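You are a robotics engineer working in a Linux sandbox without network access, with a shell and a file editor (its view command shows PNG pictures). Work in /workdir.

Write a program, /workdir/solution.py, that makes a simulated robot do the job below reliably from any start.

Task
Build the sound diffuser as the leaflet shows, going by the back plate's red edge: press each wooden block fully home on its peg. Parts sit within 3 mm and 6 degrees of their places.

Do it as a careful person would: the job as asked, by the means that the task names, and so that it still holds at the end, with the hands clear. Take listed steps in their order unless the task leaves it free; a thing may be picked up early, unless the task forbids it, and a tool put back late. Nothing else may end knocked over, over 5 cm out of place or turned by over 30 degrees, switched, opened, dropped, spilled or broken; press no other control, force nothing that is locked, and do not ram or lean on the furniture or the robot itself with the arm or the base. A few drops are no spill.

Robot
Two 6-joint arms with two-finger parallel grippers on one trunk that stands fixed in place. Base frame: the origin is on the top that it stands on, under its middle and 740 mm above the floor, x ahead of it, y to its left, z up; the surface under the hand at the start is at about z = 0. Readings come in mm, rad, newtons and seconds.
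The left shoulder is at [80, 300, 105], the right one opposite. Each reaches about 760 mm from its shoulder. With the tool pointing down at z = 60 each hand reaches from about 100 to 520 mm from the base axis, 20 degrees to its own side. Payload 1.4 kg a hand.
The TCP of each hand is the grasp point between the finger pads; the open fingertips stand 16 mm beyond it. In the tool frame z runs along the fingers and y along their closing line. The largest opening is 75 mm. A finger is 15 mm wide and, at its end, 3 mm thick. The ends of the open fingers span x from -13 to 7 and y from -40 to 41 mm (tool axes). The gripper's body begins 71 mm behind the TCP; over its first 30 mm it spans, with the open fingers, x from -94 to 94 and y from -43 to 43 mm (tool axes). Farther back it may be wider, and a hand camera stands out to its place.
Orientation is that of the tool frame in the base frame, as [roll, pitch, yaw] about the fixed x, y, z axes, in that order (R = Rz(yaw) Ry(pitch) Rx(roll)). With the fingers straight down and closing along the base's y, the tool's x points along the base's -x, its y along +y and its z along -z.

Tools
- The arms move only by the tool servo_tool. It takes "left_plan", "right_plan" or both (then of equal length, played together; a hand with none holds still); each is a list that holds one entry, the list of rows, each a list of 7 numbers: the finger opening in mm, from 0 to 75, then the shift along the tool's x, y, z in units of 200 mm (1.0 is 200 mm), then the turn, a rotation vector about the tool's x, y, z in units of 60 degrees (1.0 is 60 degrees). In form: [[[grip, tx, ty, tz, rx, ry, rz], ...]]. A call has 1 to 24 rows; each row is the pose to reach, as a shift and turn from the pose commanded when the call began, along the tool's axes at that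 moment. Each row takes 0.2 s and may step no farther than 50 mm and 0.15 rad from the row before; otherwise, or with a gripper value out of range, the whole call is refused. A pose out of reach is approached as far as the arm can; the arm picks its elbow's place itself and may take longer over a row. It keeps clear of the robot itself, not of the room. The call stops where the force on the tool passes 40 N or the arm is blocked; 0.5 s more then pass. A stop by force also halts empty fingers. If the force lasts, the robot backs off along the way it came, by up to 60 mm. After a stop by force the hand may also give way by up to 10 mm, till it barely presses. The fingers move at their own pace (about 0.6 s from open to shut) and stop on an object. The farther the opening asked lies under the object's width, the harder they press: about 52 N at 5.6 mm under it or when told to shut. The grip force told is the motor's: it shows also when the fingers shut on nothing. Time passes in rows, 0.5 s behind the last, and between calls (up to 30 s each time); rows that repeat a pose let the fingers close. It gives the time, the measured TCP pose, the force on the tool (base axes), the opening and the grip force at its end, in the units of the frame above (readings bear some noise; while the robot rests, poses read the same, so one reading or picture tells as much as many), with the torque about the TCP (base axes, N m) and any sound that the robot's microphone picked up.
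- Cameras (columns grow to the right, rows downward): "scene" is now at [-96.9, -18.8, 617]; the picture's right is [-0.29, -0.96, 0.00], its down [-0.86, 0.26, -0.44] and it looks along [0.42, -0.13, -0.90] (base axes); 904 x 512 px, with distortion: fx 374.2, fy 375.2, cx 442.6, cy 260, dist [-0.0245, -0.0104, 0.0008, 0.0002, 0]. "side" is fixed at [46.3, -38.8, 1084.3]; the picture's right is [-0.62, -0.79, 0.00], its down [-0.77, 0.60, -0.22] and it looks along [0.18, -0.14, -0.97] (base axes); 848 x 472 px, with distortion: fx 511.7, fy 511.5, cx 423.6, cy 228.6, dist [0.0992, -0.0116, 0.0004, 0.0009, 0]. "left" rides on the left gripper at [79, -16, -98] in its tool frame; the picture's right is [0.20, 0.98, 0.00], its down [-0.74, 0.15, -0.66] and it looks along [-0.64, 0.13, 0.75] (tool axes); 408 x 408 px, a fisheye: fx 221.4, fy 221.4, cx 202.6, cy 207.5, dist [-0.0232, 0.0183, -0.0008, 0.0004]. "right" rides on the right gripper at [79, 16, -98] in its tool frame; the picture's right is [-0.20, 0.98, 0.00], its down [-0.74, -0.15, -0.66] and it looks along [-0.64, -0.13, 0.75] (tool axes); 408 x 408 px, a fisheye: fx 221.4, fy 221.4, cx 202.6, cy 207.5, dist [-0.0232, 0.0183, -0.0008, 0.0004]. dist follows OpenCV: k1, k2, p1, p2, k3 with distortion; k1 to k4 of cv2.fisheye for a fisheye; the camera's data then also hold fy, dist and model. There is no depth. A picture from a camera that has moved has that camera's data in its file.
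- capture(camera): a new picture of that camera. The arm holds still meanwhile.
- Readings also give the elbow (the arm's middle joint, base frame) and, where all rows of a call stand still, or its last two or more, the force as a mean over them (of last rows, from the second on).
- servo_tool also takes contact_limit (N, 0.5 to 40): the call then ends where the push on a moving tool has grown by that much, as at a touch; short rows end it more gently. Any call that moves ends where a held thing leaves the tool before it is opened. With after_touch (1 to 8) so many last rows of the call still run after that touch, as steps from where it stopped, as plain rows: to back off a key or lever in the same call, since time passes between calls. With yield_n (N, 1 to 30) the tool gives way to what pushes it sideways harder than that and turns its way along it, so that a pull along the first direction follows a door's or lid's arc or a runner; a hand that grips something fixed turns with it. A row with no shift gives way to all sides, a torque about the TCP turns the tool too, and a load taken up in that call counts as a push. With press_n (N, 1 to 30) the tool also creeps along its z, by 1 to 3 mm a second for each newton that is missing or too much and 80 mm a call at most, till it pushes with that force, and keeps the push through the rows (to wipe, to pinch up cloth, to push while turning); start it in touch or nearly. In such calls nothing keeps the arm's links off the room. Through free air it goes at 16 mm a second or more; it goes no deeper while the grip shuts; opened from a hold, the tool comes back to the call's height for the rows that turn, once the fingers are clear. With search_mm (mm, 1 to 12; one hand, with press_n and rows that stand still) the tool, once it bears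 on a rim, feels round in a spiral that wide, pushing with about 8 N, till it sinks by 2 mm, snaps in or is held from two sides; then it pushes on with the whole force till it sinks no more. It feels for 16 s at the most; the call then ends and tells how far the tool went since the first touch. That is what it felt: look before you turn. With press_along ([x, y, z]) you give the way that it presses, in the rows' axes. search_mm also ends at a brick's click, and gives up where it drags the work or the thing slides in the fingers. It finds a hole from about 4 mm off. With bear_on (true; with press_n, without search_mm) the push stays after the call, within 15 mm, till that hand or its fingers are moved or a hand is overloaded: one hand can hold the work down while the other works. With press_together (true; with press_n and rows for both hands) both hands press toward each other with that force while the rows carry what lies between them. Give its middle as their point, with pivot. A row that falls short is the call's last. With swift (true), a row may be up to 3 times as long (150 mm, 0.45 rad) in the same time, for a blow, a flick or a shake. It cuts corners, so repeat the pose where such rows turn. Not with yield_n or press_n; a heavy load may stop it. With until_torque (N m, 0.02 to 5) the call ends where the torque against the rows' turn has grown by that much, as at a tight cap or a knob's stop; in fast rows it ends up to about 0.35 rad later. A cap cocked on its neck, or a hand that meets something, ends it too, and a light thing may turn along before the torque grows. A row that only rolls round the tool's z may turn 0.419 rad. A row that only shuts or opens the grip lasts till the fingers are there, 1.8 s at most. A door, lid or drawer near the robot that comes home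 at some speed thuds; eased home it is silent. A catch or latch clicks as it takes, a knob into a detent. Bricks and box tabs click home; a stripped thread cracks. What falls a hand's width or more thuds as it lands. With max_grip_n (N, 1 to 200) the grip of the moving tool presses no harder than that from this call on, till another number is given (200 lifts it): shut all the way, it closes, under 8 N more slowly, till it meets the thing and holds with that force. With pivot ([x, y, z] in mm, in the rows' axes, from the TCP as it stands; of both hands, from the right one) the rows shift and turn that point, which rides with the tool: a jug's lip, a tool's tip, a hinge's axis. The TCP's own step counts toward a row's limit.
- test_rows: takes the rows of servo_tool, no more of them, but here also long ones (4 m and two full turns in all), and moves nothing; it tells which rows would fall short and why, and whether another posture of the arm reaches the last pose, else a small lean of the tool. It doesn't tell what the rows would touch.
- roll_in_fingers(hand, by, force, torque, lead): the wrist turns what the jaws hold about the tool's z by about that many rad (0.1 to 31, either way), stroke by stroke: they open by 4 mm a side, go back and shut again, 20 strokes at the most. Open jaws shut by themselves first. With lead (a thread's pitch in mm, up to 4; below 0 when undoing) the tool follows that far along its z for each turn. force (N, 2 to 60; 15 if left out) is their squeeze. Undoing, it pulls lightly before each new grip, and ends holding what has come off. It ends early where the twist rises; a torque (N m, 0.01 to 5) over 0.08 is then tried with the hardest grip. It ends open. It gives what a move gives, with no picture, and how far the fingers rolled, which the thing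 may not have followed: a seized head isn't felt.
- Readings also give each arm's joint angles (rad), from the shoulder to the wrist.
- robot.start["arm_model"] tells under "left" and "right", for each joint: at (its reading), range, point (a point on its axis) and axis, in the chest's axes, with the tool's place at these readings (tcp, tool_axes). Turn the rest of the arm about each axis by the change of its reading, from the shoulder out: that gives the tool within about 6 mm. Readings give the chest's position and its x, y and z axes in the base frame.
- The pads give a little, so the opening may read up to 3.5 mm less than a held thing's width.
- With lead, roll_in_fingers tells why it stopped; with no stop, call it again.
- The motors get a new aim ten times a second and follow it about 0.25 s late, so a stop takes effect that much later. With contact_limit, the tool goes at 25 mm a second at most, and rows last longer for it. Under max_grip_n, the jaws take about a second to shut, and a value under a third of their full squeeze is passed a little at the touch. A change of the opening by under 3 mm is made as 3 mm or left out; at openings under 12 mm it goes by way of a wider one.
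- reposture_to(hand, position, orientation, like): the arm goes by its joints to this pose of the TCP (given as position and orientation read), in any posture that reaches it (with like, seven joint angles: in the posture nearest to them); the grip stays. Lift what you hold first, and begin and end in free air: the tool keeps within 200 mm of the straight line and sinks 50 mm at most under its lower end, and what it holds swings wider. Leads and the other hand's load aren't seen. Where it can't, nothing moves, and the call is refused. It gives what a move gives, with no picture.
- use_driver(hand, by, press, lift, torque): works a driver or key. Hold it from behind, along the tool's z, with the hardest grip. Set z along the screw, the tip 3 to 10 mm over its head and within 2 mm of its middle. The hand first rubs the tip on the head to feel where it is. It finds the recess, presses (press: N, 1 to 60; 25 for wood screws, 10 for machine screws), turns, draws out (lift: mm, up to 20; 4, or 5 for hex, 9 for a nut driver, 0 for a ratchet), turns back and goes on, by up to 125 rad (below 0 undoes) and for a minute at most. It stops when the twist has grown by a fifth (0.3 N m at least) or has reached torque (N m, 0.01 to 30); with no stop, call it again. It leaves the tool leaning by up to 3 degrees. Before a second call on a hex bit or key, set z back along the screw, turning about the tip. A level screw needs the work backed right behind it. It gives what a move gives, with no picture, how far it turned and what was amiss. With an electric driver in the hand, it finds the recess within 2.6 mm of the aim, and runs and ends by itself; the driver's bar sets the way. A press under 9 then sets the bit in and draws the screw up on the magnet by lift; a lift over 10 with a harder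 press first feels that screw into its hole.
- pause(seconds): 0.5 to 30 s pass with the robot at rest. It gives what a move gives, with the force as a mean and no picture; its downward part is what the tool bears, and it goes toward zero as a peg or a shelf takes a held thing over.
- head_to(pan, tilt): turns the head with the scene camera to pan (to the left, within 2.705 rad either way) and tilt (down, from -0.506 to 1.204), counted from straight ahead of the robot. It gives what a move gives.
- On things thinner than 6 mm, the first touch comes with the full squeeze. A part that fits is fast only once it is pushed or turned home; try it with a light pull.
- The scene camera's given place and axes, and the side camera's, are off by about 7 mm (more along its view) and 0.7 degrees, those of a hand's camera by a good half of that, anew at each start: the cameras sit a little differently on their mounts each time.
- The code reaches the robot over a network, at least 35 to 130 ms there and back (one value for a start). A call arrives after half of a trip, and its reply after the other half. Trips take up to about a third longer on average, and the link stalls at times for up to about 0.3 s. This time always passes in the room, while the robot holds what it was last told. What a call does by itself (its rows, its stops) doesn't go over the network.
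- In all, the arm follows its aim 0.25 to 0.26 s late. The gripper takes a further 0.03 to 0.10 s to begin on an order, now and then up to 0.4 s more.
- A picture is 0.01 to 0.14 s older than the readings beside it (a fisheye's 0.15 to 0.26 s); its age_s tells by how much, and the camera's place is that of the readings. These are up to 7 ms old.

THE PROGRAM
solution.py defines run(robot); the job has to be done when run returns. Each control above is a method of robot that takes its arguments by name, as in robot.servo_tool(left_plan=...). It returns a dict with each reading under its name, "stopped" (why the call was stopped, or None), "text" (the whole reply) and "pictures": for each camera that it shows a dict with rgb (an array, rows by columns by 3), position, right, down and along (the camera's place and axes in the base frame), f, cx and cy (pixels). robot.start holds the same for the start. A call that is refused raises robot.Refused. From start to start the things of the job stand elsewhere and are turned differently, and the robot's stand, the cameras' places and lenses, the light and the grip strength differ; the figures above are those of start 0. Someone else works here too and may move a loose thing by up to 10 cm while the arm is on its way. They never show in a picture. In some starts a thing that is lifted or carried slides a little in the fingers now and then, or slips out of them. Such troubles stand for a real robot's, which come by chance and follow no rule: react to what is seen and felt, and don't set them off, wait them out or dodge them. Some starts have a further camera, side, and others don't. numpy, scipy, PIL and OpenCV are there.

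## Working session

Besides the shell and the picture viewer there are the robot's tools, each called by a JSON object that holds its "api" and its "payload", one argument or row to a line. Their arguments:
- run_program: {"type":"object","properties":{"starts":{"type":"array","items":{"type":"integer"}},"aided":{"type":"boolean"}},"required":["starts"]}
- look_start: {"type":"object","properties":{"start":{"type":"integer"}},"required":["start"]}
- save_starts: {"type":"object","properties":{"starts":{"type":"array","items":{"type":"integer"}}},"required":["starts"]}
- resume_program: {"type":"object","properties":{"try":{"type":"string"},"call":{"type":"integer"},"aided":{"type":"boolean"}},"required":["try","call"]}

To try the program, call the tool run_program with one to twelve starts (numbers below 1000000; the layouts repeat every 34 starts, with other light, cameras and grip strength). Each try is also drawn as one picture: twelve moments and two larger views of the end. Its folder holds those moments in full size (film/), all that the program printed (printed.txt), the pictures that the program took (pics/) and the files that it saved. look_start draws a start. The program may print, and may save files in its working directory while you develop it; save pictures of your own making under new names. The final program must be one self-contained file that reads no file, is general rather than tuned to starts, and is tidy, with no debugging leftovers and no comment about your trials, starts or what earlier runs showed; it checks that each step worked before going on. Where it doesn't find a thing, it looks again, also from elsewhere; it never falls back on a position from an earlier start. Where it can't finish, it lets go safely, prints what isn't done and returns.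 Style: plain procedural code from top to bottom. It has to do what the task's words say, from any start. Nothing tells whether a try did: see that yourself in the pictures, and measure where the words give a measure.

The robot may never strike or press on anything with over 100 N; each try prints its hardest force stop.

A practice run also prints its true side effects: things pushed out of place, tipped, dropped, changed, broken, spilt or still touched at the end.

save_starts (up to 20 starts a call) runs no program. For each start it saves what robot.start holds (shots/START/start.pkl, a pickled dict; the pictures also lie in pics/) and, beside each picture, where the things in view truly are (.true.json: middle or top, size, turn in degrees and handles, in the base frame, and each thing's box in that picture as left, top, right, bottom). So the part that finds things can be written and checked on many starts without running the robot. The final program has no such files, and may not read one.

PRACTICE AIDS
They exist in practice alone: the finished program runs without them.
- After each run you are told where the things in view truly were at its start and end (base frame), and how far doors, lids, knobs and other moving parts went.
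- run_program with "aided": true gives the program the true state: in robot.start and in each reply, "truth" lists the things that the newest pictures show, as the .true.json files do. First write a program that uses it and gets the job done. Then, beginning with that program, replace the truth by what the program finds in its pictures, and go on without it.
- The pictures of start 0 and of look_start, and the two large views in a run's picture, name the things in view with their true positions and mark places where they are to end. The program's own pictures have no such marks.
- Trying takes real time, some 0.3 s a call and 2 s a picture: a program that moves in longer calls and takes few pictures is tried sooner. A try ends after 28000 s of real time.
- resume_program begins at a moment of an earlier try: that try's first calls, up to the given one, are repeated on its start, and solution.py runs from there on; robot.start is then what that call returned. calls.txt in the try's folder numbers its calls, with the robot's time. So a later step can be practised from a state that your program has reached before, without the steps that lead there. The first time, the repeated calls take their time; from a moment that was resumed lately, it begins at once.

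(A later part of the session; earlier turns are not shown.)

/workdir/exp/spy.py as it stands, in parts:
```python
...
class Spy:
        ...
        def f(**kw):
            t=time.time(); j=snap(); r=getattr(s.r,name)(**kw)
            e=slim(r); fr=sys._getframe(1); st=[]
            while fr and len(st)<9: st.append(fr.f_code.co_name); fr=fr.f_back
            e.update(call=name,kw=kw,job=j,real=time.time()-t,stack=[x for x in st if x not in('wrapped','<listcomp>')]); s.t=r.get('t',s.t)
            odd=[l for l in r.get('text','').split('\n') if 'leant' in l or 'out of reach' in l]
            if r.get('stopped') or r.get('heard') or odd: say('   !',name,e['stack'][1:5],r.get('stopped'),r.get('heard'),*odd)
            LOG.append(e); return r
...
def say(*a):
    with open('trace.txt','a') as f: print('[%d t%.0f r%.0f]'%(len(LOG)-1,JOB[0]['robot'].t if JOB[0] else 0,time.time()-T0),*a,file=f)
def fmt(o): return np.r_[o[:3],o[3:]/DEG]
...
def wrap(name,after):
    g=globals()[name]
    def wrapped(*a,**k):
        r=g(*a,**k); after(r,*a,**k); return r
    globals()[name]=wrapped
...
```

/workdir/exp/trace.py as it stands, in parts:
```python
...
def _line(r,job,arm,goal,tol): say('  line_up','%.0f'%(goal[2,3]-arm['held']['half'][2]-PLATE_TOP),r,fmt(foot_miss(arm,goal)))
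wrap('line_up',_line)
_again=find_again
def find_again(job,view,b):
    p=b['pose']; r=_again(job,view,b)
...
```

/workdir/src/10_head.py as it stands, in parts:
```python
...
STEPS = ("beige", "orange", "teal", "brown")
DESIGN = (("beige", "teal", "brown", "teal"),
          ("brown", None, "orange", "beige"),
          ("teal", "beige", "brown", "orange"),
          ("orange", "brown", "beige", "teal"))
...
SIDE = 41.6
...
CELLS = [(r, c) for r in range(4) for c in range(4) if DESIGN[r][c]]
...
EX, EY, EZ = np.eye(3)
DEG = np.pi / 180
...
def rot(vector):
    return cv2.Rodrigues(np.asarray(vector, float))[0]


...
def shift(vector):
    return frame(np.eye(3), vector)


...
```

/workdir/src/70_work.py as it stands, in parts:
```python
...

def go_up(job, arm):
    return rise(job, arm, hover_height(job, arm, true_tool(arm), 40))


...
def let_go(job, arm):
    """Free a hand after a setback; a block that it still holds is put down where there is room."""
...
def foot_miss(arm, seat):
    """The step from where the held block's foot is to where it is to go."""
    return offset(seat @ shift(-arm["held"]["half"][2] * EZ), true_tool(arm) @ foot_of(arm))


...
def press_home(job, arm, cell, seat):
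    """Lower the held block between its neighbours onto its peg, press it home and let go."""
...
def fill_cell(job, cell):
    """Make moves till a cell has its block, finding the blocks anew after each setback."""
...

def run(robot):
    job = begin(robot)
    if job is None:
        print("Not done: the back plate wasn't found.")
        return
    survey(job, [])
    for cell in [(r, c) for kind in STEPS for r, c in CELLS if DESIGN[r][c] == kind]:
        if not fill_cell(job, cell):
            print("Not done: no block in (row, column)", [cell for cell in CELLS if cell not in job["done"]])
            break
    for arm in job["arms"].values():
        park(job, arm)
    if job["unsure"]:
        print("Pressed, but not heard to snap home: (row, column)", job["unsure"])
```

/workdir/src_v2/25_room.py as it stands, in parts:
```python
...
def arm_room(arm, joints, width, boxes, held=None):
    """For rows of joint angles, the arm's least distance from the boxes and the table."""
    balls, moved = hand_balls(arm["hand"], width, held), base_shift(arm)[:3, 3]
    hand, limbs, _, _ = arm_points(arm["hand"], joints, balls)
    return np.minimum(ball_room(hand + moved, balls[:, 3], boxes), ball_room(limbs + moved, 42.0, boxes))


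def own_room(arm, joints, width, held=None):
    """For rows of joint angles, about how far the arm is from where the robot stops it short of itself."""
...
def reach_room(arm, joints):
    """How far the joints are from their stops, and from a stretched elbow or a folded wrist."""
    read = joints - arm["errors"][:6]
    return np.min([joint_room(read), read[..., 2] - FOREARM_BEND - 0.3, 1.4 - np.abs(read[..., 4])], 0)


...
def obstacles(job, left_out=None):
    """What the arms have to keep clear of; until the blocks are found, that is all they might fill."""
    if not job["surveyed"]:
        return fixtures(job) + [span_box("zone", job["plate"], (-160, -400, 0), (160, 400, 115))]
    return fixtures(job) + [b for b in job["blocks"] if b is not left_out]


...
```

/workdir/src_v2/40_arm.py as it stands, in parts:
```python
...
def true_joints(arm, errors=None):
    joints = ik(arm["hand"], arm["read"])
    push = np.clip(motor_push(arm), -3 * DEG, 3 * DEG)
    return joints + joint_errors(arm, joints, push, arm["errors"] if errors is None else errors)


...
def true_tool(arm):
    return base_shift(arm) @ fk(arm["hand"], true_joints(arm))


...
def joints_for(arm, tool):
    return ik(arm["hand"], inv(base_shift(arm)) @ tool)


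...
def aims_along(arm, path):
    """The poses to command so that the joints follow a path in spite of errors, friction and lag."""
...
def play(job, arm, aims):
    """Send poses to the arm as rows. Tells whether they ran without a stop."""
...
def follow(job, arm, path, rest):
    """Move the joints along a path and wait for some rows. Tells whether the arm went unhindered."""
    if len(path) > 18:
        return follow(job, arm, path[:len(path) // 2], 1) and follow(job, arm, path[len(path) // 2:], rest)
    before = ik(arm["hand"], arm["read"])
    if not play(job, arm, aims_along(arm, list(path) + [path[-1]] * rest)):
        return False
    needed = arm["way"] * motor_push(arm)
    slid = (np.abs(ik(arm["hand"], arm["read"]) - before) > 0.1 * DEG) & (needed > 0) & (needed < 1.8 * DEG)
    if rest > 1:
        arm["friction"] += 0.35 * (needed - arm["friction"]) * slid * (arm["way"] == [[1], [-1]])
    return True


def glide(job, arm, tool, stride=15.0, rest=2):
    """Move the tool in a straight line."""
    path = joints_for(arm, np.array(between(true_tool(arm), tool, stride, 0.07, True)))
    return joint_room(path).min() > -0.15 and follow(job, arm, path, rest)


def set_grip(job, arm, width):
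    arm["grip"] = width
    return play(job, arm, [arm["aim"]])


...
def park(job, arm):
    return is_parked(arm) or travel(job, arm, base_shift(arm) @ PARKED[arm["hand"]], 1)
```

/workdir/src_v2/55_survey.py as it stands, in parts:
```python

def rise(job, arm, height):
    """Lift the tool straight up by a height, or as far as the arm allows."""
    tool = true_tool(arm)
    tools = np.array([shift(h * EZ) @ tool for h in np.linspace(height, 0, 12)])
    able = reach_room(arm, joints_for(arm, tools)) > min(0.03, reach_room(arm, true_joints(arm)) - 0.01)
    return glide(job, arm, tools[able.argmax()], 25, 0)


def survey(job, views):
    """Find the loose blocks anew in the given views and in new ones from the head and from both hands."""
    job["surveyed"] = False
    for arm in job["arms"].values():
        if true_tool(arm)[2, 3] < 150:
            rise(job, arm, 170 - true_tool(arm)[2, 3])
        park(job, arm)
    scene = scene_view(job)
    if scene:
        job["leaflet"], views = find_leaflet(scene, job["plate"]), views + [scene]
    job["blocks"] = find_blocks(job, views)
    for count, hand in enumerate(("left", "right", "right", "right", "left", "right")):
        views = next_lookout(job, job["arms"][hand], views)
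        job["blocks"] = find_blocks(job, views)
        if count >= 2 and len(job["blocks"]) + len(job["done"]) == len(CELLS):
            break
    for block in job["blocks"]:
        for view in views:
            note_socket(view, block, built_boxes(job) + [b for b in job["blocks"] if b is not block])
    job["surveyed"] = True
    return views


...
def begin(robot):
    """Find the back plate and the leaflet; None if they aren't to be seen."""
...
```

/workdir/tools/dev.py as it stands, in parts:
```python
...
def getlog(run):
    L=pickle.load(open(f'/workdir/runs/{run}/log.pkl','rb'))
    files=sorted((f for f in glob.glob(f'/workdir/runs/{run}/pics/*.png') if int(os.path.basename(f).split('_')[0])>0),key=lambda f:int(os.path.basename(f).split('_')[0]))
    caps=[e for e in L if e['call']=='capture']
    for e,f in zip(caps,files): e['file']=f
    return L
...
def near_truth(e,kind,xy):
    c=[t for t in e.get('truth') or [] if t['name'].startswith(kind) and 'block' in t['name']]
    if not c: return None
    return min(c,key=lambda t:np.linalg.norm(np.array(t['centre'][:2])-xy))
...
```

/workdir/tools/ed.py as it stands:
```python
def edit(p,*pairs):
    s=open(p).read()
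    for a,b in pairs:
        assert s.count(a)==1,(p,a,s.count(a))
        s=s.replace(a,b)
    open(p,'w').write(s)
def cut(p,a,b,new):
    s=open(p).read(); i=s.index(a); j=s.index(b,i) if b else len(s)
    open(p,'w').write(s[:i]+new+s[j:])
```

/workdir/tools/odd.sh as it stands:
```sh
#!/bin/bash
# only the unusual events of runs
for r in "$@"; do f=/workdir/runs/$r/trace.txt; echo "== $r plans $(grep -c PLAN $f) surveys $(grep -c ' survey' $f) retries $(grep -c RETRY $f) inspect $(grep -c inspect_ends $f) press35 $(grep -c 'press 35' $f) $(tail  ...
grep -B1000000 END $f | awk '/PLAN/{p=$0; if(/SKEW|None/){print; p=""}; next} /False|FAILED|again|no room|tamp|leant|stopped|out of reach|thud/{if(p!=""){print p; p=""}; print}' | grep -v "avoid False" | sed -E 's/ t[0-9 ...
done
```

```bash
cd /workdir; python3 - <<'E'
import sys; sys.path.insert(0,'tools')
from ed import *
cut('src/55_survey.py','def rise(','def survey(','''SIDESTEPS = np.array([0 * EX] + [far * rot(way * DEG * EZ) @ EX for far in (12, 24) for way in range(0, 360, 30)])


def step_out(job, arm):
    """Where the robot's own body is close to the way up, lift the tool slantwise away from it."""
    tools = np.array([[shift(h * EZ + side * min(h / 25, 1)) @ true_tool(arm) for h in (8, 16, 25, 45, 70)]
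                      for side in SIDESTEPS])
    joints = joints_for(arm, tools).reshape(-1, 6)
    own = own_room(arm, joints, arm["width"], arm["held"]).reshape(len(tools), -1)
    room = arm_room(arm, joints, arm["width"], obstacles(job), arm["held"]).reshape(len(tools), -1)
    best = ((np.minimum(own, 14) + 2 * np.minimum(room, 4)).mean(1) - 0.05 * np.linalg.norm(SIDESTEPS, axis=1)).argmax()
    if best and own[0].min() < 10:
        glide(job, arm, tools[best, 2], 6, 1)


def rise(job, arm, height):
    """Lift the tool straight up by a height, or as far as the arm allows."""
    tool = true_tool(arm)
    tools = np.array([shift(h * EZ) @ tool for h in np.linspace(height, 0, 12)])
    able = reach_room(arm, joints_for(arm, tools)) > min(0.03, reach_room(arm, true_joints(arm)) - 0.01)
    return glide(job, arm, tools[able.argmax()], 25, 0)


''')
edit('src/70_work.py',('''def go_up(job, arm):
''','''def go_up(job, arm):
    step_out(job, arm)
'''))
edit('src/40_arm.py',('''    if not play(job, arm, aims_along(arm, list(path) + [path[-1]] * rest)):
        return False
''','''    ran = play(job, arm, aims_along(arm, list(path) + [path[-1]] * rest))
    if not ran or np.abs(true_joints(arm) - path[-1]).max() > 0.2:
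        return False
'''))
E
cat > /tmp/a.py <<'E'
import sys; sys.path.insert(0,'tools')
import dev
from dev import *
np.set_printoptions(precision=0)
dev.glide=lambda job,arm,t,*a: print('   step',t[:3,3]-true_tool(arm)[:3,3])
for run in ('013_start3','013_start11','013_start1','013_start25','013_start15','013_start5'):
    L=getlog(run); worst=0; puts=[]
    for i,e in enumerate(L[:-1]):
        if e['call']!='servo_tool': continue
        h='right' if 'right_plan' in e['kw'] else 'left'
        if e['stack'][:5]==['play','follow','glide','rise','go_up']:
            import io,contextlib; f=io.StringIO()
            with contextlib.redirect_stdout(f): step_out(e['job'],e['job']['arms'][h])
            if f.getvalue(): print(run,i,e['stack'][5],true_tool(e['job']['arms'][h])[:3,3],f.getvalue(),end='')
        if e['stack'][:3]==['play','set_grip','put_down']:
            b=e['job']['blocks'][-1]; t0=near_truth(L[i-1],b['kind'],b['pose'][:2,3]); t1=near_truth(L[i+1],b['kind'],b['pose'][:2,3])
            if t0 and t1: puts.append('%.0f/%d'%(t0['centre'][2]-t1['centre'][2],abs(t0['tilt']-t1['tilt'])))
    print(run,'drop/tilt at release',*puts)
E
OMP_NUM_THREADS=1 python3 /tmp/a.py
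```

```text
013_start3 106 pick_up [ 150. -274.   42.]    step [21. 12. 25.]
013_start3 111 let_go [ 153. -287.   68.]    step [21. 12. 25.]
013_start3 115 let_go [ 148. -288.  110.]    step [12. 21. 25.]
013_start3 drop/tilt at release
013_start11 119 pick_up [ 161. -238.   36.]    step [ 0. 24. 25.]
013_start11 526 pick_up [ 159. -325.   37.]    step [24.  0. 25.]
013_start11 529 let_go [ 156. -322.   38.]    step [24.  0. 25.]
013_start11 drop/tilt at release 1/4 0/1 0/0 0/1 0/0 0/0 1/1 0/0 0/1 1/1 0/0 0/0 0/1
013_start1 drop/tilt at release 0/0 1/1 0/1 0/0 1/3 0/0 0/0 1/3 0/0 1/1 0/0 0/0
013_start25 drop/tilt at release 1/3 1/2 0/1 1/5 0/1 0/0 0/1
013_start15 drop/tilt at release 1/1 0/1 0/1 0/0 1/3 0/0 0/0 1/3
013_start5 drop/tilt at release 0/1 0/1 0/1 0/0 0/1 0/1
```

```bash
cd /workdir; python3 - <<'E'
import sys; sys.path.insert(0,'tools')
from ed import *
cut('src/70_work.py','def run(robot):',None,'''def run(robot):
    job = begin(robot)
    if job is None:
        print("Not done: the back plate wasn't found.")
        return
    try:
        survey(job, [])
        for cell in [(r, c) for kind in STEPS for r, c in CELLS if DESIGN[r][c] == kind]:
            if not fill_cell(job, cell):
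                break
    except robot.Refused as refusal:
        print("The robot refused a call:", refusal)
    for arm in job["arms"].values():
        if arm["held"] is not None or arm["grip"] < SIDE:
            let_go(job, arm)
        park(job, arm)
    if len(job["done"]) < len(CELLS):
        print("Not done: no block in (row, column)", [cell for cell in CELLS if cell not in job["done"]])
    if job["unsure"]:
        print("Pressed, but not heard to snap home: (row, column)", job["unsure"])
''')
edit('exp/trace.py',("wrap('line_up',_line)","""wrap('line_up',_line)
def _wig(r,job,arm,place): say('  WIGGLE',r,fmt(foot_miss(arm,place))[:3])
wrap('wiggle',_wig)"""))
E
sed -i 's/retries $(grep -c RETRY $f)/retries $(grep -c RETRY $f) wiggles $(grep -c WIGGLE $f)/; s/if(\/SKEW|None\/)/if(\/SKEW|None\/)/' tools/odd.sh
sed -i 's/| grep -v "avoid False"/| grep -v "avoid False" | grep -v "FAILED.*held"/' tools/odd.sh
python3 - <<'E'
import re
p='/workdir/tools/odd.sh'; s=open(p).read()
s=s.replace("/False|FAILED|again|no room|tamp|leant|stopped|out of reach|thud/{","/FAILED.*held/{next} /set_grip., .press_home.*short by 0.0/{next} /False|FAILED|again|no room|tamp|leant|stopped|out of reach|thud/{")
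open(p,'w').write(s)
E
tools/build.sh spy trace
```

```text
1986 solution.py
```

{"api": "run_program", "payload": {
  "starts": [3,2,6,7,8,9,21,26],
  "aided": true
}}

```text
start 3: the program ran to its end; ended at 922 s after 703 calls; force stops 0; side effects: none; picture: runs/015_start3/film.png
truly, at the start (base frame, mm): orange diffuser block middle [374.0, -426.0, 37.0], turned 28.0 degrees; brown diffuser block middle [265.0, -8.0, 33.0], turned 94.0 degrees; beige diffuser block middle [269.0, -329.0, 25.0], turned -88.0 degrees; teal diffuser block middle [197.0, 7.0, 50.0], turned -86.0 degrees; teal diffuser block middle [271.0, 88.0, 50.0], turned -92.0 degrees; beige diffuser block middle [150.0, -272.0, 21.0], turned 101.0 degrees; brown diffuser block middle [259.0, -404.0, 33.0], turned -104.0 degrees; orange diffuser block middle [195.0, 89.0, 37.0], turned -89.0 degrees; brown diffuser block middle [287.0, -482.0, 33.0], turned -4.0 degrees; orange diffuser block middle [193.0, -487.0, 37.0], turned -89.0 degrees; beige diffuser block middle [404.0, -9.0, 25.0], turned -2.0 degrees; beige diffuser block middle [390.0, -314.0, 25.0], turned -8.0 degrees; teal diffuser block middle [404.0, 56.0, 33.0], turned -106.0 degrees; brown diffuser block middle [188.0, 150.0, 33.0], turned -175.0 degrees; teal diffuser block middle [193.0, -409.0, 50.0], turned -91.0 degrees; diffuser leaflet middle [553.0, -226.0, 133.0], turned -88.0 degrees
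truly, at the end (base frame, mm): orange diffuser block middle [317.0, -183.0, 55.0], turned 90.0 degrees; brown diffuser block middle [317.0, -93.0, 80.0], turned 0.0 degrees; beige diffuser block middle [317.0, -228.0, 43.0], turned -179.0 degrees; teal diffuser block middle [362.0, -138.0, 68.0], turned -180.0 degrees; teal diffuser block middle [362.0, -228.0, 68.0], turned -180.0 degrees; beige diffuser block middle [227.0, -183.0, 43.0], turned -179.0 degrees; brown diffuser block middle [272.0, -183.0, 80.0], turned -91.0 degrees; orange diffuser block middle [272.0, -228.0, 55.0], turned -179.0 degrees; brown diffuser block middle [227.0, -138.0, 80.0], turned 89.0 degrees; orange diffuser block middle [227.0, -93.0, 55.0], turned 0.0 degrees; beige diffuser block middle [272.0, -138.0, 43.0], turned -89.0 degrees; beige diffuser block middle [362.0, -93.0, 43.0], turned -89.0 degrees; teal diffuser block middle [227.0, -228.0, 68.0], turned 0.0 degrees; brown diffuser block middle [362.0, -183.0, 80.0], turned 0.0 degrees; teal diffuser block middle [272.0, -93.0, 68.0], turned 1.0 degrees; orange t-shirt middle [306.0, -685.0, 36.0], its own corners (two of the hem, then the upper outer ends) [[310.0, -764.0, 5.0], [302.0, -692.0, 5.0], [404.0, -636.0, 5.0], [229.0, -740.0, 5.0]], the middle of its top edge [329.0, -601.0, 9.0], 20% lying open

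start 2: the program ran to its end; ended at 468 s after 308 calls; force stops 0; side effects: none; picture: runs/015_start2/film.png
truly, at the start (base frame, mm): orange diffuser block middle [403.0, -447.0, 37.0], turned 132.0 degrees; brown diffuser block middle [292.0, 18.0, 33.0], turned -159.0 degrees; beige diffuser block middle [269.0, -329.0, 25.0], turned -88.0 degrees; teal diffuser block middle [197.0, 7.0, 50.0], turned -86.0 degrees; teal diffuser block middle [239.0, 95.0, 33.0], turned 161.0 degrees; beige diffuser block middle [197.0, -327.0, 25.0], turned -92.0 degrees; brown diffuser block middle [270.0, -425.0, 33.0], turned -17.0 degrees; orange diffuser block middle [105.0, 97.0, 21.0], turned -87.0 degrees; brown diffuser block middle [271.0, -489.0, 62.0], turned -89.0 degrees; orange diffuser block middle [177.0, -475.0, 37.0], turned 64.0 degrees; beige diffuser block middle [407.0, 20.0, 25.0], turned -14.0 degrees; beige diffuser block middle [350.0, -317.0, 25.0], turned -161.0 degrees; teal diffuser block middle [328.0, 148.0, 33.0], turned 107.0 degrees; brown diffuser block middle [195.0, 169.0, 62.0], turned -88.0 degrees; teal diffuser block middle [193.0, -409.0, 50.0], turned -91.0 degrees; orange t-shirt middle [306.0, -685.0, 36.0], its own corners (two of the hem, then the upper outer ends) [[310.0, -764.0, 5.0], [302.0, -692.0, 5.0], [404.0, -636.0, 5.0], [229.0, -740.0, 5.0]], the middle of its top edge [329.0, -601.0, 9.0], 20% lying open
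truly, at the end (base frame, mm): orange diffuser block middle [318.0, -183.0, 55.0], turned -89.0 degrees; brown diffuser block middle [292.0, 18.0, 33.0], turned -160.0 degrees; beige diffuser block middle [318.0, -228.0, 43.0], turned -89.0 degrees; teal diffuser block middle [197.0, 7.0, 50.0], turned -86.0 degrees; teal diffuser block middle [239.0, 95.0, 33.0], turned 160.0 degrees; beige diffuser block middle [228.0, -183.0, 43.0], turned 1.0 degrees; brown diffuser block middle [270.0, -425.0, 33.0], turned -16.0 degrees; orange diffuser block middle [51.0, 151.0, 21.0], turned -89.0 degrees; brown diffuser block middle [271.0, -489.0, 62.0], turned -89.0 degrees; orange diffuser block middle [273.0, -228.0, 55.0], turned -180.0 degrees; beige diffuser block middle [273.0, -138.0, 43.0], turned -89.0 degrees; beige diffuser block middle [363.0, -93.0, 43.0], turned -179.0 degrees; teal diffuser block middle [328.0, 148.0, 33.0], turned 107.0 degrees; brown diffuser block middle [195.0, 169.0, 62.0], turned -88.0 degrees; teal diffuser block middle [193.0, -409.0, 50.0], turned -91.0 degrees; orange t-shirt middle [306.0, -685.0, 36.0], its own corners (two of the hem, then the upper outer ends) [[310.0, -764.0, 5.0], [302.0, -692.0, 5.0], [404.0, -636.0, 5.0], [229.0, -740.0, 5.0]], the middle of its top edge [329.0, -601.0, 9.0], 20% lying open
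Not done: no block in (row, column) [(0, 1), (0, 2), (0, 3), (1, 0), (2, 0), (2, 2), (3, 0), (3, 1), (3, 3)]

start 6: the program ran to its end; ended at 1085 s after 778 calls; force stops 1, the hardest at 87 N; side effects: none; picture: runs/015_start6/film.png
truly, at the start (base frame, mm): orange diffuser block middle [404.0, -450.0, 37.0], turned -7.0 degrees; brown diffuser block middle [264.0, 18.0, 33.0], turned 149.0 degrees; beige diffuser block middle [263.0, -312.0, 25.0], turned 57.0 degrees; teal diffuser block middle [199.0, -8.0, 33.0], turned -36.0 degrees; teal diffuser block middle [271.0, 88.0, 50.0], turned -92.0 degrees; beige diffuser block middle [197.0, -327.0, 25.0], turned -92.0 degrees; brown diffuser block middle [328.0, -392.0, 33.0], turned -45.0 degrees; orange diffuser block middle [199.0, 65.0, 37.0], turned -90.0 degrees; brown diffuser block middle [271.0, -489.0, 62.0], turned -89.0 degrees; orange diffuser block middle [193.0, -487.0, 37.0], turned -89.0 degrees; beige diffuser block middle [425.0, 23.0, 25.0], turned -109.0 degrees; beige diffuser block middle [426.0, -347.0, 25.0], turned -86.0 degrees; teal diffuser block middle [345.0, 112.0, 33.0], turned -40.0 degrees; brown diffuser block middle [195.0, 169.0, 62.0], turned -88.0 degrees; teal diffuser block middle [179.0, -401.0, 33.0], turned 177.0 degrees; diffuser back plate middle [306.0, -160.0, 27.0], turned -90.0 degrees
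truly, at the end (base frame, mm): orange diffuser block middle [316.0, -184.0, 55.0], turned 90.0 degrees; brown diffuser block middle [271.0, -184.0, 80.0], turned 1.0 degrees; beige diffuser block middle [361.0, -94.0, 43.0], turned 90.0 degrees; teal diffuser block middle [271.0, -94.0, 68.0], turned -1.0 degrees; teal diffuser block middle [361.0, -139.0, 68.0], turned -180.0 degrees; beige diffuser block middle [226.0, -184.0, 43.0], turned 180.0 degrees; brown diffuser block middle [226.0, -139.0, 80.0], turned 91.0 degrees; orange diffuser block middle [271.0, -229.0, 55.0], turned 90.0 degrees; brown diffuser block middle [361.0, -184.0, 80.0], turned -90.0 degrees; orange diffuser block middle [226.0, -94.0, 55.0], turned 0.0 degrees; beige diffuser block middle [271.0, -139.0, 43.0], turned -179.0 degrees; beige diffuser block middle [316.0, -229.0, 43.0], turned -90.0 degrees; teal diffuser block middle [361.0, -229.0, 68.0], turned 180.0 degrees; brown diffuser block middle [316.0, -94.0, 80.0], turned -180.0 degrees; teal diffuser block middle [226.0, -229.0, 68.0], turned 180.0 degrees; orange t-shirt middle [306.0, -685.0, 36.0], its own corners (two of the hem, then the upper outer ends) [[310.0, -764.0, 5.0], [302.0, -692.0, 5.0], [404.0, -636.0, 5.0], [229.0, -740.0, 5.0]], the middle of its top edge [329.0, -601.0, 9.0], 20% lying open

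start 7: the program ran to its end; ended at 974 s after 711 calls; force stops 0; side effects: none; picture: runs/015_start7/film.png
truly, at the start (base frame, mm): orange diffuser block middle [345.0, -409.0, 37.0], turned -93.0 degrees; brown diffuser block middle [289.0, -14.0, 33.0], turned -34.0 degrees; beige diffuser block middle [269.0, -329.0, 25.0], turned -88.0 degrees; teal diffuser block middle [145.0, -2.0, 30.0], turned -180.0 degrees; teal diffuser block middle [314.0, 138.0, 33.0], turned 162.0 degrees; beige diffuser block middle [173.0, -312.0, 25.0], turned 65.0 degrees; brown diffuser block middle [270.0, -407.0, 62.0], turned -94.0 degrees; orange diffuser block middle [195.0, 89.0, 37.0], turned -89.0 degrees; brown diffuser block middle [325.0, -481.0, 33.0], turned 95.0 degrees; orange diffuser block middle [241.0, -484.0, 37.0], turned 136.0 degrees; beige diffuser block middle [404.0, -23.0, 25.0], turned 8.0 degrees; beige diffuser block middle [370.0, -323.0, 25.0], turned 94.0 degrees; teal diffuser block middle [395.0, 150.0, 33.0], turned 136.0 degrees; brown diffuser block middle [195.0, 169.0, 62.0], turned -88.0 degrees; teal diffuser block middle [162.0, -381.0, 33.0], turned -144.0 degrees; orange t-shirt middle [306.0, -685.0, 36.0], its own corners (two of the hem, then the upper outer ends) [[310.0, -764.0, 5.0], [302.0, -692.0, 5.0], [404.0, -636.0, 5.0], [229.0, -740.0, 5.0]], the middle of its top edge [329.0, -601.0, 9.0], 20% lying open
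truly, at the end (base frame, mm): orange diffuser block middle [227.0, -93.0, 55.0], turned 91.0 degrees; brown diffuser block middle [227.0, -138.0, 80.0], turned 90.0 degrees; beige diffuser block middle [272.0, -138.0, 43.0], turned 1.0 degrees; teal diffuser block middle [362.0, -138.0, 68.0], turned -90.0 degrees; teal diffuser block middle [227.0, -228.0, 68.0], turned 1.0 degrees; beige diffuser block middle [227.0, -183.0, 43.0], turned -90.0 degrees; brown diffuser block middle [362.0, -183.0, 80.0], turned -90.0 degrees; orange diffuser block middle [317.0, -183.0, 55.0], turned -90.0 degrees; brown diffuser block middle [272.0, -183.0, 80.0], turned 91.0 degrees; orange diffuser block middle [272.0, -228.0, 55.0], turned -90.0 degrees; beige diffuser block middle [317.0, -228.0, 43.0], turned -89.0 degrees; beige diffuser block middle [362.0, -93.0, 43.0], turned 90.0 degrees; teal diffuser block middle [272.0, -93.0, 68.0], turned -179.0 degrees; brown diffuser block middle [317.0, -93.0, 80.0], turned 180.0 degrees; teal diffuser block middle [362.0, -228.0, 68.0], turned 180.0 degrees; orange t-shirt middle [306.0, -685.0, 36.0], its own corners (two of the hem, then the upper outer ends) [[310.0, -764.0, 5.0], [302.0, -692.0, 5.0], [404.0, -636.0, 5.0], [229.0, -740.0, 5.0]], the middle of its top edge [329.0, -601.0, 9.0], 20% lying open

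start 8: the program ran to its end; ended at 811 s after 626 calls; force stops 0; side effects: none; picture: runs/015_start8/film.png
truly, at the start (base frame, mm): orange diffuser block middle [409.0, -446.0, 37.0], turned -35.0 degrees; brown diffuser block middle [280.0, 11.0, 33.0], turned 67.0 degrees; beige diffuser block middle [269.0, -329.0, 25.0], turned -88.0 degrees; teal diffuser block middle [148.0, -27.0, 31.0], turned -180.0 degrees; teal diffuser block middle [271.0, 88.0, 50.0], turned -92.0 degrees; beige diffuser block middle [162.0, -298.0, 25.0], turned -8.0 degrees; brown diffuser block middle [270.0, -407.0, 62.0], turned -94.0 degrees; orange diffuser block middle [195.0, 89.0, 37.0], turned -89.0 degrees; brown diffuser block middle [313.0, -485.0, 33.0], turned 142.0 degrees; orange diffuser block middle [193.0, -487.0, 37.0], turned -89.0 degrees; beige diffuser block middle [345.0, 9.0, 25.0], turned -91.0 degrees; beige diffuser block middle [364.0, -334.0, 25.0], turned -105.0 degrees; teal diffuser block middle [430.0, 52.0, 33.0], turned 14.0 degrees; brown diffuser block middle [195.0, 169.0, 62.0], turned -88.0 degrees; teal diffuser block middle [193.0, -409.0, 50.0], turned -91.0 degrees; orange t-shirt middle [306.0, -685.0, 36.0], its own corners (two of the hem, then the upper outer ends) [[310.0, -764.0, 5.0], [302.0, -692.0, 5.0], [404.0, -636.0, 5.0], [229.0, -740.0, 5.0]], the middle of its top edge [329.0, -601.0, 9.0], 20% lying open
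truly, at the end (base frame, mm): orange diffuser block middle [317.0, -183.0, 55.0], turned 90.0 degrees; brown diffuser block middle [272.0, -183.0, 80.0], turned 1.0 degrees; beige diffuser block middle [272.0, -138.0, 43.0], turned 1.0 degrees; teal diffuser block middle [227.0, -228.0, 68.0], turned 1.0 degrees; teal diffuser block middle [362.0, -138.0, 68.0], turned 180.0 degrees; beige diffuser block middle [227.0, -183.0, 43.0], turned 90.0 degrees; brown diffuser block middle [362.0, -183.0, 80.0], turned -90.0 degrees; orange diffuser block middle [227.0, -93.0, 55.0], turned -90.0 degrees; brown diffuser block middle [227.0, -138.0, 80.0], turned 90.0 degrees; orange diffuser block middle [272.0, -228.0, 55.0], turned 1.0 degrees; beige diffuser block middle [317.0, -228.0, 43.0], turned -89.0 degrees; beige diffuser block middle [362.0, -93.0, 43.0], turned -90.0 degrees; teal diffuser block middle [272.0, -93.0, 68.0], turned 1.0 degrees; brown diffuser block middle [317.0, -93.0, 80.0], turned 180.0 degrees; teal diffuser block middle [362.0, -228.0, 68.0], turned -90.0 degrees; orange t-shirt middle [306.0, -685.0, 36.0], its own corners (two of the hem, then the upper outer ends) [[310.0, -764.0, 5.0], [302.0, -692.0, 5.0], [404.0, -636.0, 5.0], [229.0, -740.0, 5.0]], the middle of its top edge [329.0, -601.0, 9.0], 20% lying open

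start 9: the program ran to its end; ended at 758 s after 569 calls; force stops 0; side effects: none; picture: runs/015_start9/film.png
truly, at the start (base frame, mm): orange diffuser block middle [361.0, -390.0, 37.0], turned 81.0 degrees; brown diffuser block middle [269.0, 8.0, 62.0], turned -87.0 degrees; beige diffuser block middle [269.0, -329.0, 25.0], turned -88.0 degrees; teal diffuser block middle [151.0, 21.0, 31.0], turned 180.0 degrees; teal diffuser block middle [271.0, 88.0, 50.0], turned -92.0 degrees; beige diffuser block middle [197.0, -327.0, 25.0], turned -92.0 degrees; brown diffuser block middle [270.0, -407.0, 62.0], turned -94.0 degrees; orange diffuser block middle [195.0, 89.0, 37.0], turned -89.0 degrees; brown diffuser block middle [271.0, -489.0, 62.0], turned -89.0 degrees; orange diffuser block middle [193.0, -487.0, 37.0], turned -89.0 degrees; beige diffuser block middle [373.0, 20.0, 25.0], turned 26.0 degrees; beige diffuser block middle [345.0, -329.0, 25.0], turned -91.0 degrees; teal diffuser block middle [342.0, 134.0, 33.0], turned 125.0 degrees; brown diffuser block middle [137.0, 177.0, 29.0], turned 180.0 degrees; teal diffuser block middle [193.0, -409.0, 50.0], turned -91.0 degrees; diffuser leaflet middle [561.0, -220.0, 133.0], turned -85.0 degrees
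truly, at the end (base frame, mm): orange diffuser block middle [317.0, -184.0, 55.0], turned 180.0 degrees; brown diffuser block middle [362.0, -184.0, 80.0], turned -180.0 degrees; beige diffuser block middle [272.0, -139.0, 43.0], turned -90.0 degrees; teal diffuser block middle [227.0, -229.0, 68.0], turned 0.0 degrees; teal diffuser block middle [362.0, -139.0, 68.0], turned -180.0 degrees; beige diffuser block middle [227.0, -184.0, 43.0], turned 0.0 degrees; brown diffuser block middle [272.0, -184.0, 80.0], turned -90.0 degrees; orange diffuser block middle [272.0, -229.0, 55.0], turned -90.0 degrees; brown diffuser block middle [317.0, -94.0, 80.0], turned 0.0 degrees; orange diffuser block middle [227.0, -94.0, 55.0], turned 0.0 degrees; beige diffuser block middle [317.0, -229.0, 43.0], turned -89.0 degrees; beige diffuser block middle [362.0, -94.0, 43.0], turned -179.0 degrees; teal diffuser block middle [272.0, -94.0, 68.0], turned -1.0 degrees; brown diffuser block middle [227.0, -139.0, 80.0], turned 90.0 degrees; teal diffuser block middle [362.0, -229.0, 68.0], turned -90.0 degrees; orange t-shirt middle [306.0, -685.0, 36.0], its own corners (two of the hem, then the upper outer ends) [[310.0, -764.0, 5.0], [302.0, -692.0, 5.0], [404.0, -636.0, 5.0], [229.0, -740.0, 5.0]], the middle of its top edge [329.0, -601.0, 9.0], 20% lying open

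start 21: the program ran to its end; ended at 813 s after 628 calls; force stops 0; side effects: none; picture: runs/015_start21/film.png
truly, at the start (base frame, mm): orange diffuser block middle [378.0, -416.0, 37.0], turned -162.0 degrees; brown diffuser block middle [271.0, -8.0, 33.0], turned -177.0 degrees; beige diffuser block middle [269.0, -329.0, 25.0], turned -88.0 degrees; teal diffuser block middle [197.0, 7.0, 50.0], turned -86.0 degrees; teal diffuser block middle [257.0, 98.0, 33.0], turned -165.0 degrees; beige diffuser block middle [197.0, -327.0, 25.0], turned -92.0 degrees; brown diffuser block middle [232.0, -414.0, 33.0], turned 69.0 degrees; orange diffuser block middle [195.0, 89.0, 37.0], turned -88.0 degrees; brown diffuser block middle [271.0, -489.0, 62.0], turned -89.0 degrees; orange diffuser block middle [163.0, -468.0, 37.0], turned -89.0 degrees; beige diffuser block middle [418.0, -15.0, 25.0], turned 142.0 degrees; beige diffuser block middle [374.0, -302.0, 25.0], turned 25.0 degrees; teal diffuser block middle [429.0, 130.0, 33.0], turned 7.0 degrees; brown diffuser block middle [195.0, 169.0, 62.0], turned -88.0 degrees; teal diffuser block middle [148.0, -398.0, 30.0], turned -180.0 degrees; diffuser leaflet middle [565.0, -188.0, 133.0], turned -90.0 degrees
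truly, at the end (base frame, mm): orange diffuser block middle [316.0, -184.0, 55.0], turned -89.0 degrees; brown diffuser block middle [226.0, -139.0, 80.0], turned 90.0 degrees; beige diffuser block middle [271.0, -139.0, 43.0], turned -90.0 degrees; teal diffuser block middle [361.0, -139.0, 68.0], turned -180.0 degrees; teal diffuser block middle [271.0, -94.0, 68.0], turned -90.0 degrees; beige diffuser block middle [226.0, -184.0, 43.0], turned -180.0 degrees; brown diffuser block middle [271.0, -184.0, 80.0], turned 90.0 degrees; orange diffuser block middle [226.0, -94.0, 55.0], turned 1.0 degrees; brown diffuser block middle [361.0, -184.0, 80.0], turned 0.0 degrees; orange diffuser block middle [271.0, -229.0, 55.0], turned 1.0 degrees; beige diffuser block middle [316.0, -229.0, 43.0], turned 90.0 degrees; beige diffuser block middle [361.0, -94.0, 43.0], turned 90.0 degrees; teal diffuser block middle [361.0, -229.0, 68.0], turned 90.0 degrees; brown diffuser block middle [316.0, -94.0, 80.0], turned 180.0 degrees; teal diffuser block middle [226.0, -229.0, 68.0], turned 0.0 degrees; orange t-shirt middle [306.0, -685.0, 36.0], its own corners (two of the hem, then the upper outer ends) [[310.0, -764.0, 5.0], [302.0, -692.0, 5.0], [404.0, -636.0, 5.0], [229.0, -740.0, 5.0]], the middle of its top edge [329.0, -601.0, 9.0], 20% lying open

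start 26: the program ran to its end; ended at 864 s after 640 calls; force stops 0; side effects: none; picture: runs/015_start26/film.png
truly, at the start (base frame, mm): orange diffuser block middle [345.0, -410.0, 37.0], turned -93.0 degrees; brown diffuser block middle [269.0, 8.0, 62.0], turned -87.0 degrees; beige diffuser block middle [291.0, -322.0, 25.0], turned -101.0 degrees; teal diffuser block middle [193.0, -7.0, 33.0], turned -170.0 degrees; teal diffuser block middle [271.0, 88.0, 50.0], turned -92.0 degrees; beige diffuser block middle [178.0, -310.0, 25.0], turned -120.0 degrees; brown diffuser block middle [270.0, -407.0, 62.0], turned -94.0 degrees; orange diffuser block middle [177.0, 110.0, 37.0], turned -90.0 degrees; brown diffuser block middle [314.0, -478.0, 33.0], turned -46.0 degrees; orange diffuser block middle [201.0, -476.0, 37.0], turned 84.0 degrees; beige diffuser block middle [345.0, -11.0, 25.0], turned -100.0 degrees; beige diffuser block middle [416.0, -307.0, 25.0], turned -71.0 degrees; teal diffuser block middle [428.0, 67.0, 33.0], turned 11.0 degrees; brown diffuser block middle [195.0, 169.0, 62.0], turned -88.0 degrees; teal diffuser block middle [173.0, -400.0, 33.0], turned -136.0 degrees; orange t-shirt middle [306.0, -685.0, 36.0], its own corners (two of the hem, then the upper outer ends) [[310.0, -764.0, 5.0], [302.0, -692.0, 5.0], [404.0, -636.0, 5.0], [229.0, -740.0, 5.0]], the middle of its top edge [329.0, -601.0, 9.0], 20% lying open
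truly, at the end (base frame, mm): orange diffuser block middle [227.0, -94.0, 55.0], turned -90.0 degrees; brown diffuser block middle [317.0, -94.0, 80.0], turned -180.0 degrees; beige diffuser block middle [317.0, -229.0, 43.0], turned -89.0 degrees; teal diffuser block middle [272.0, -94.0, 68.0], turned 0.0 degrees; teal diffuser block middle [362.0, -139.0, 68.0], turned 179.0 degrees; beige diffuser block middle [272.0, -139.0, 43.0], turned -90.0 degrees; brown diffuser block middle [362.0, -184.0, 80.0], turned -90.0 degrees; orange diffuser block middle [317.0, -184.0, 55.0], turned -90.0 degrees; brown diffuser block middle [227.0, -139.0, 80.0], turned 0.0 degrees; orange diffuser block middle [272.0, -229.0, 55.0], turned 91.0 degrees; beige diffuser block middle [227.0, -184.0, 43.0], turned -90.0 degrees; beige diffuser block middle [362.0, -94.0, 43.0], turned 0.0 degrees; teal diffuser block middle [362.0, -229.0, 68.0], turned 1.0 degrees; brown diffuser block middle [272.0, -184.0, 80.0], turned -180.0 degrees; teal diffuser block middle [227.0, -229.0, 68.0], turned -180.0 degrees; orange t-shirt middle [306.0, -685.0, 36.0], its own corners (two of the hem, then the upper outer ends) [[310.0, -764.0, 5.0], [302.0, -692.0, 5.0], [404.0, -636.0, 5.0], [229.0, -740.0, 5.0]], the middle of its top edge [329.0, -601.0, 9.0], 20% lying open
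```

```bash
cd /workdir; tools/odd.sh 015_start{3,6,7,8,9,21,26} | cut -c1-150; tools/odd.sh 015_start2 | head -24
```

```text
== 015_start3 plans 29 surveys 3 retries 0 wiggles 2 inspect 3 press35 0 [703 t922 r1225
[84] PLAN (3, 2) beige [ 151 -274 21] z [-0.4 -0 0.9] sock 3.5 right cost 5.7 SKEW [ 7 0 0 -24] lean 7 -> (([ 351., -344., 24]), ([0., 0., 1])) lean 2
[190] PLAN (3, 0) orange [ 199 -482 33] z [ 0.4 0.9 -0 ] sock 0.0 right cost 5.0 SKEW [ 0 -10 0 0] lean 20 -> (([ 391., -444., 33]), ([-0.5, 0.9, 0 ])
[192] PLAN (3, 0) orange [ 199 -482 33] z [ 0.4 0.9 -0 ] sock 0.0 right cost 5.1 SKEW [ 0 -10 0 0] lean 20 -> (([ 391., -444., 33]), ([-0.5, 0.9, 0 ])
[194] PLAN (3, 0) orange [ 199 -482 33] z [ 0.4 0.9 -0 ] sock 0.0 right cost 5.1 SKEW [ 0 -10 0 0] lean 20 -> (([ 391., -444., 33]), ([-0.5, 0.9, 0 ])
[202] again orange True [ 199 -482 33] [ 0.4 0.9 -0 ] -> [ 195 -491 37] [0 0 1] rating 0.71 sup 0.96
[340] PLAN (3, 3) teal [350 18 50] z [0 0 1] sock 14.5 right cost 0.2 lean 20 -> (3, 3) lean 20
[351] ! servo_tool ['follow', 'glide', 'rise', 'go_up'] stopped in row 3 (right hand): the held thing left the tool; the commanded pose is now the mea
[352] glide False off [-2.5 -4.6 0.5 -0.6 0.5 -0.1] push [0 0 0 0 0 0] F [-0 -1 -0]
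[352] pick_up False
[642] PLAN (3, 1) brown [ 383 -473 62] z [0 0 1] sock 20.4 right cost 0.6 lean 40 -> (3, 1) lean 40
[652] ! servo_tool ['follow', 'glide', 'rise', 'go_up'] stopped in row 2 (right hand): the held thing left the tool; the commanded pose is now the mea
[653] glide False off [-4.4 4 -2.8 0.4 1.1 0.3] push [0 0 0 0 0 0] F [ 1 -1 -2]
[653] pick_up False
== 015_start6 plans 30 surveys 3 retries 0 wiggles 3 inspect 3 press35 0 [776 t1085 r1500
[192] PLAN (3, 0) orange [ 203 -506 34] z [-0.1 1 -0 ] sock 2.4 right cost 2.2 lean 51 -> (([399., 16., 37]), ([0., 0., 1])) lean 40
[197] again orange True [ 203 -506 34] [-0.1 1 -0 ] -> [ 202 -494 37] [ 0 -0 1] rating 0.78 sup 0.93
[366] PLAN (2, 0) teal [342 115 33] z [-0.5 0.9 0 ] sock 2.8 left cost 1.5 lean 50 -> (([339., 56., 50]), ([0., 0., 1])) lean 40
[389] ! servo_tool ['set_grip', 'put_down', 'carry_out', 'fill_cell'] None None left hand out of reach, approached as far as the arm can: row 1 (row 1
[444] PLAN (3, 3) teal [340 115 33] z [ 0.5 -0.9 0 ] sock 4.7 right cost 1.4 lean 40 -> (([ 209., -464., 50]), ([0., 0., 1])) lean 50
[446] PLAN (3, 3) teal [340 115 33] z [ 0.5 -0.9 0 ] sock 4.7 right cost 1.4 lean 40 -> (([ 209., -464., 50]), ([0., 0., 1])) lean 50
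[468] ! servo_tool ['follow', 'glide', 'rise', 'go_up'] None None : row 1 (row 1: the arm would meet the robot's body; short by 11.0 mm and 0.017 rad)
[469] glide False off [ 1.6 6.6 -83.6 2.2 -0.4 0.1] push [ -0.4 -12.5 -15 25 0.4 -0.8] F [ 1 0 -3]
[469] put_down False
[470] ! servo_tool ['follow', 'glide', 'rise', 'go_up'] None None : row 1 (row 1: the arm would meet the robot's body; short by 31.0 mm and 0.052 rad)
[471] glide False off [ -0.1 -0.1 -90.1 -0 0.1 -0 ] push [ -0.5 -13.7 -16 29.6 0.3 -1.2] F [ 0 1 -1]
[471] ! servo_tool ['follow', 'glide', 'rise', 'survey'] stopped in row 3 (right hand): the force on the tool passed its limit at 87 N (the readings a
[472] glide False off [ -1.7 -6.3 -119.3 1.1 -2.7 -1.5] push [0 0 0 0 0 0] F [-1 1 4]
[593] PLAN (2, 2) brown [275 13 33] z [-0.8 0.5 -0 ] sock 1.4 left cost 1.5 lean 50 -> (([209., 56., 62]), ([0., 0., 1])) lean 40
[600] again brown True [276 14 33] [-0.8 0.5 -0 ] -> [273 15 33] [-0.9 0.5 0 ] rating 2.31 sup 0.97
[603] pick_up False
[618] PLAN (2, 2) brown [276 13 32] z [-0.8 0.5 0 ] sock 1.4 left cost 1.5 lean 40 -> (([209., 56., 62]), ([0., 0., 1])) lean 50
[642] ! servo_tool ['set_grip', 'put_down', 'carry_out', 'fill_cell'] None None left hand out of reach, approached as far as the arm can: row 1 (row 1
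== 015_start7 plans 26 surveys 1 retries 0 wiggles 4 inspect 1 press35 0 [711 t974 r1323
== 015_start8 plans 23 surveys 1 retries 1 wiggles 2 inspect 1 press35 0 [626 t811 r1116
[97] PLAN (3, 2) beige [ 162 -313 24] z [ 0 -0 1] sock 4.9 left cost 2.4 lean 49 -> (([ 221., -344., 24]), ([0., 0., 1])) lean 50
[100] PLAN (3, 2) beige [ 162 -313 24] z [ 0 -0 1] sock 4.9 left cost 2.7 lean 39 -> (([361., -4., 24]), ([0., 0., 1])) lean 40
== 015_start9 plans 21 surveys 1 retries 0 wiggles 1 inspect 0 press35 0 [569 t758 r1086
[481] PLAN (3, 1) brown [135 184 29] z [-0.6 -0.8 -0.1] sock 2.4 right cost 2.5 lean 37 -> (([ 197., -444., 62]), ([0., 0., 1])) lean 60
[482] PLAN (3, 1) brown [135 184 29] z [-0.6 -0.8 -0.1] sock 2.4 right cost 2.7 lean 27 -> (([ 197., -444., 62]), ([0., 0., 1])) lean 70
[483] PLAN (3, 1) brown [135 184 29] z [-0.6 -0.8 -0.1] sock 2.4 left cost 2.9 lean 10 -> (([227., 116., 33]), ([-0.5, -0.9, 0 ])) lean 0
[492] ! servo_tool ['follow', 'glide', 'pick_up', 'carry_out'] None None left hand out of reach, approached as far as the arm can: row 4 (row 4: the a
== 015_start21 plans 22 surveys 1 retries 0 wiggles 0 inspect 1 press35 0 [628 t813 r1163
== 015_start26 plans 24 surveys 2 retries 1 wiggles 2 inspect 2 press35 0 [640 t864 r1208
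[293] PLAN (2, 0) teal [200 -21 33] z [-0.9 -0.5 0 ] sock 4.8 right cost 1.6 lean 50 -> (([ 397., -464., 50]), ([0., 0., 1])) lean 40
[355] PLAN (3, 3) teal [ 180 -413 32] z [ 0.5 -0.8 0 ] sock 4.4 right cost 3.9 SKEW [ 0 0 -10 0] lean 20 -> (([207., 66., 50]), ([0., 0., 1])) lean 70
[367] no room
[367] put_down False
== 015_start2 plans 66 surveys 1 retries 0 wiggles 0 inspect 3 press35 0 [308 t461 r579
[181] PLAN (3, 0) orange [103 97 21] z [-1 -0.1 -0 ] sock 0.2 right cost 2.7 lean 10 -> (([ 387., -358., 33]), ([-1., 0., 0])) lean 10
[189] again orange True [103 97 21] [-1 -0.1 -0 ] -> [ 47 153 21] [-1 -0 0] rating 0.97 sup 0.93
[195] PLAN (3, 0) orange [ 47 153 21] z [-1 -0 -0] sock 2.7 right cost 2.8 lean 1 -> (([ 387., -358., 33]), ([-1., 0., 0])) lean 0
[198] PLAN (3, 0) orange [ 47 153 21] z [-1 -0 -0] sock 2.7 left cost 2.9 lean 10 -> (([387., 72., 33]), ([ 0.5, -0.9, 0 ])) lean 10
[199] PLAN (3, 0) orange [ 47 153 21] z [-1 -0 -0] sock 2.7 left cost 2.9 lean 1 -> (([387., 72., 33]), ([ 0.5, -0.9, 0 ])) lean 0
[200] PLAN (3, 0) orange [ 47 153 21] z [-1 -0 -0] sock 2.7 left cost 3.0 lean 10 -> (([387., 172., 33]), ([0., 1., 0])) lean 10
[201] PLAN (3, 0) orange [ 47 153 21] z [-1 -0 -0] sock 2.7 left cost 3.0 lean 20 -> (([387., 172., 33]), ([0., 1., 0])) lean 20
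[202] PLAN (3, 0) orange [ 47 153 21] z [-1 -0 -0] sock 2.7 left cost 3.0 lean 10 -> (([387., 172., 33]), ([0., 1., 0])) lean 10
[203] PLAN (3, 0) orange [ 47 153 21] z [-1 -0 -0] sock 2.7 left cost 3.0 lean 20 -> (([387., 72., 33]), ([ 0.5, -0.9, 0 ])) lean 20
[204] PLAN (3, 0) orange [ 47 153 21] z [-1 -0 -0] sock 2.7 left cost 3.1 lean 1 -> (([387., 72., 33]), ([0.5, 0.9, 0 ])) lean 0
[205] PLAN (3, 0) orange [ 47 153 21] z [-1 -0 -0] sock 2.7 right cost 3.1 lean 10 -> (([ 387., -358., 33]), ([0., 1., 0])) lean 10
[206] PLAN (3, 0) orange [ 47 153 21] z [-1 -0 -0] sock 2.7 right cost 3.1 lean 10 -> (([ 387., -358., 33]), ([-1., 0., 0])) lean 10
[207] PLAN (3, 0) orange [ 47 153 21] z [-1 -0 -0] sock 2.7 left cost 3.2 lean 10 -> (([387., 72., 33]), ([0., 1., 0])) lean 10
[208] PLAN (3, 0) orange [ 47 153 21] z [-1 -0 -0] sock 2.7 left cost 3.3 lean 20 -> (([387., 72., 33]), ([0., 1., 0])) lean 20
[209] PLAN (3, 0) orange [ 47 153 21] z [-1 -0 -0] sock 2.7 left cost 3.3 lean 10 -> (([387., 72., 33]), ([0.5, 0.9, 0 ])) lean 10
[210] PLAN (3, 0) orange [ 47 153 21] z [-1 -0 -0] sock 2.7 left cost 3.4 lean 10 -> (([387., 72., 33]), ([0.5, 0.9, 0 ])) lean 10
[211] PLAN (3, 0) orange [ 47 153 21] z [-1 -0 -0] sock 2.7 right cost 3.4 lean 20 -> (([ 387., -358., 33]), ([0., 1., 0])) lean 20
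[212] PLAN (3, 0) orange [ 47 153 21] z [-1 -0 -0] sock 2.7 left cost 3.5 lean 30 -> (([387., 172., 33]), ([0., 1., 0])) lean 30
[213] PLAN (3, 0) orange [ 47 153 21] z [-1 -0 -0] sock 2.7 left cost 4.0 lean 10 -> (([387., 72., 33]), ([ 0.5, -0.9, 0 ])) lean 10
[214] PLAN (3, 0) orange [ 47 153 21] z [-1 -0 -0] sock 2.7 left cost 4.0 lean 1 -> (([387., 172., 33]), ([0., 1., 0])) lean 0
[215] PLAN (3, 0) orange [ 47 153 21] z [-1 -0 -0] sock 2.7 left cost 4.0 lean 1 -> (([387., 72., 33]), ([ 0.5, -0.9, 0 ])) lean 0
[216] PLAN (3, 0) orange [ 47 153 21] z [-1 -0 -0] sock 2.7 left cost 4.1 SKEW [ 0 0 0 16] lean 40 -> (([387., 72., 37]), ([0., 0., 1])) lean 50
[217] PLAN (3, 0) orange [ 47 153 21] z [-1 -0 -0] sock 2.7 left cost 4.2 SKEW [0 0 0 8] lean 20 -> (([387., 172., 33]), ([0., 1., 0])) lean 20
```

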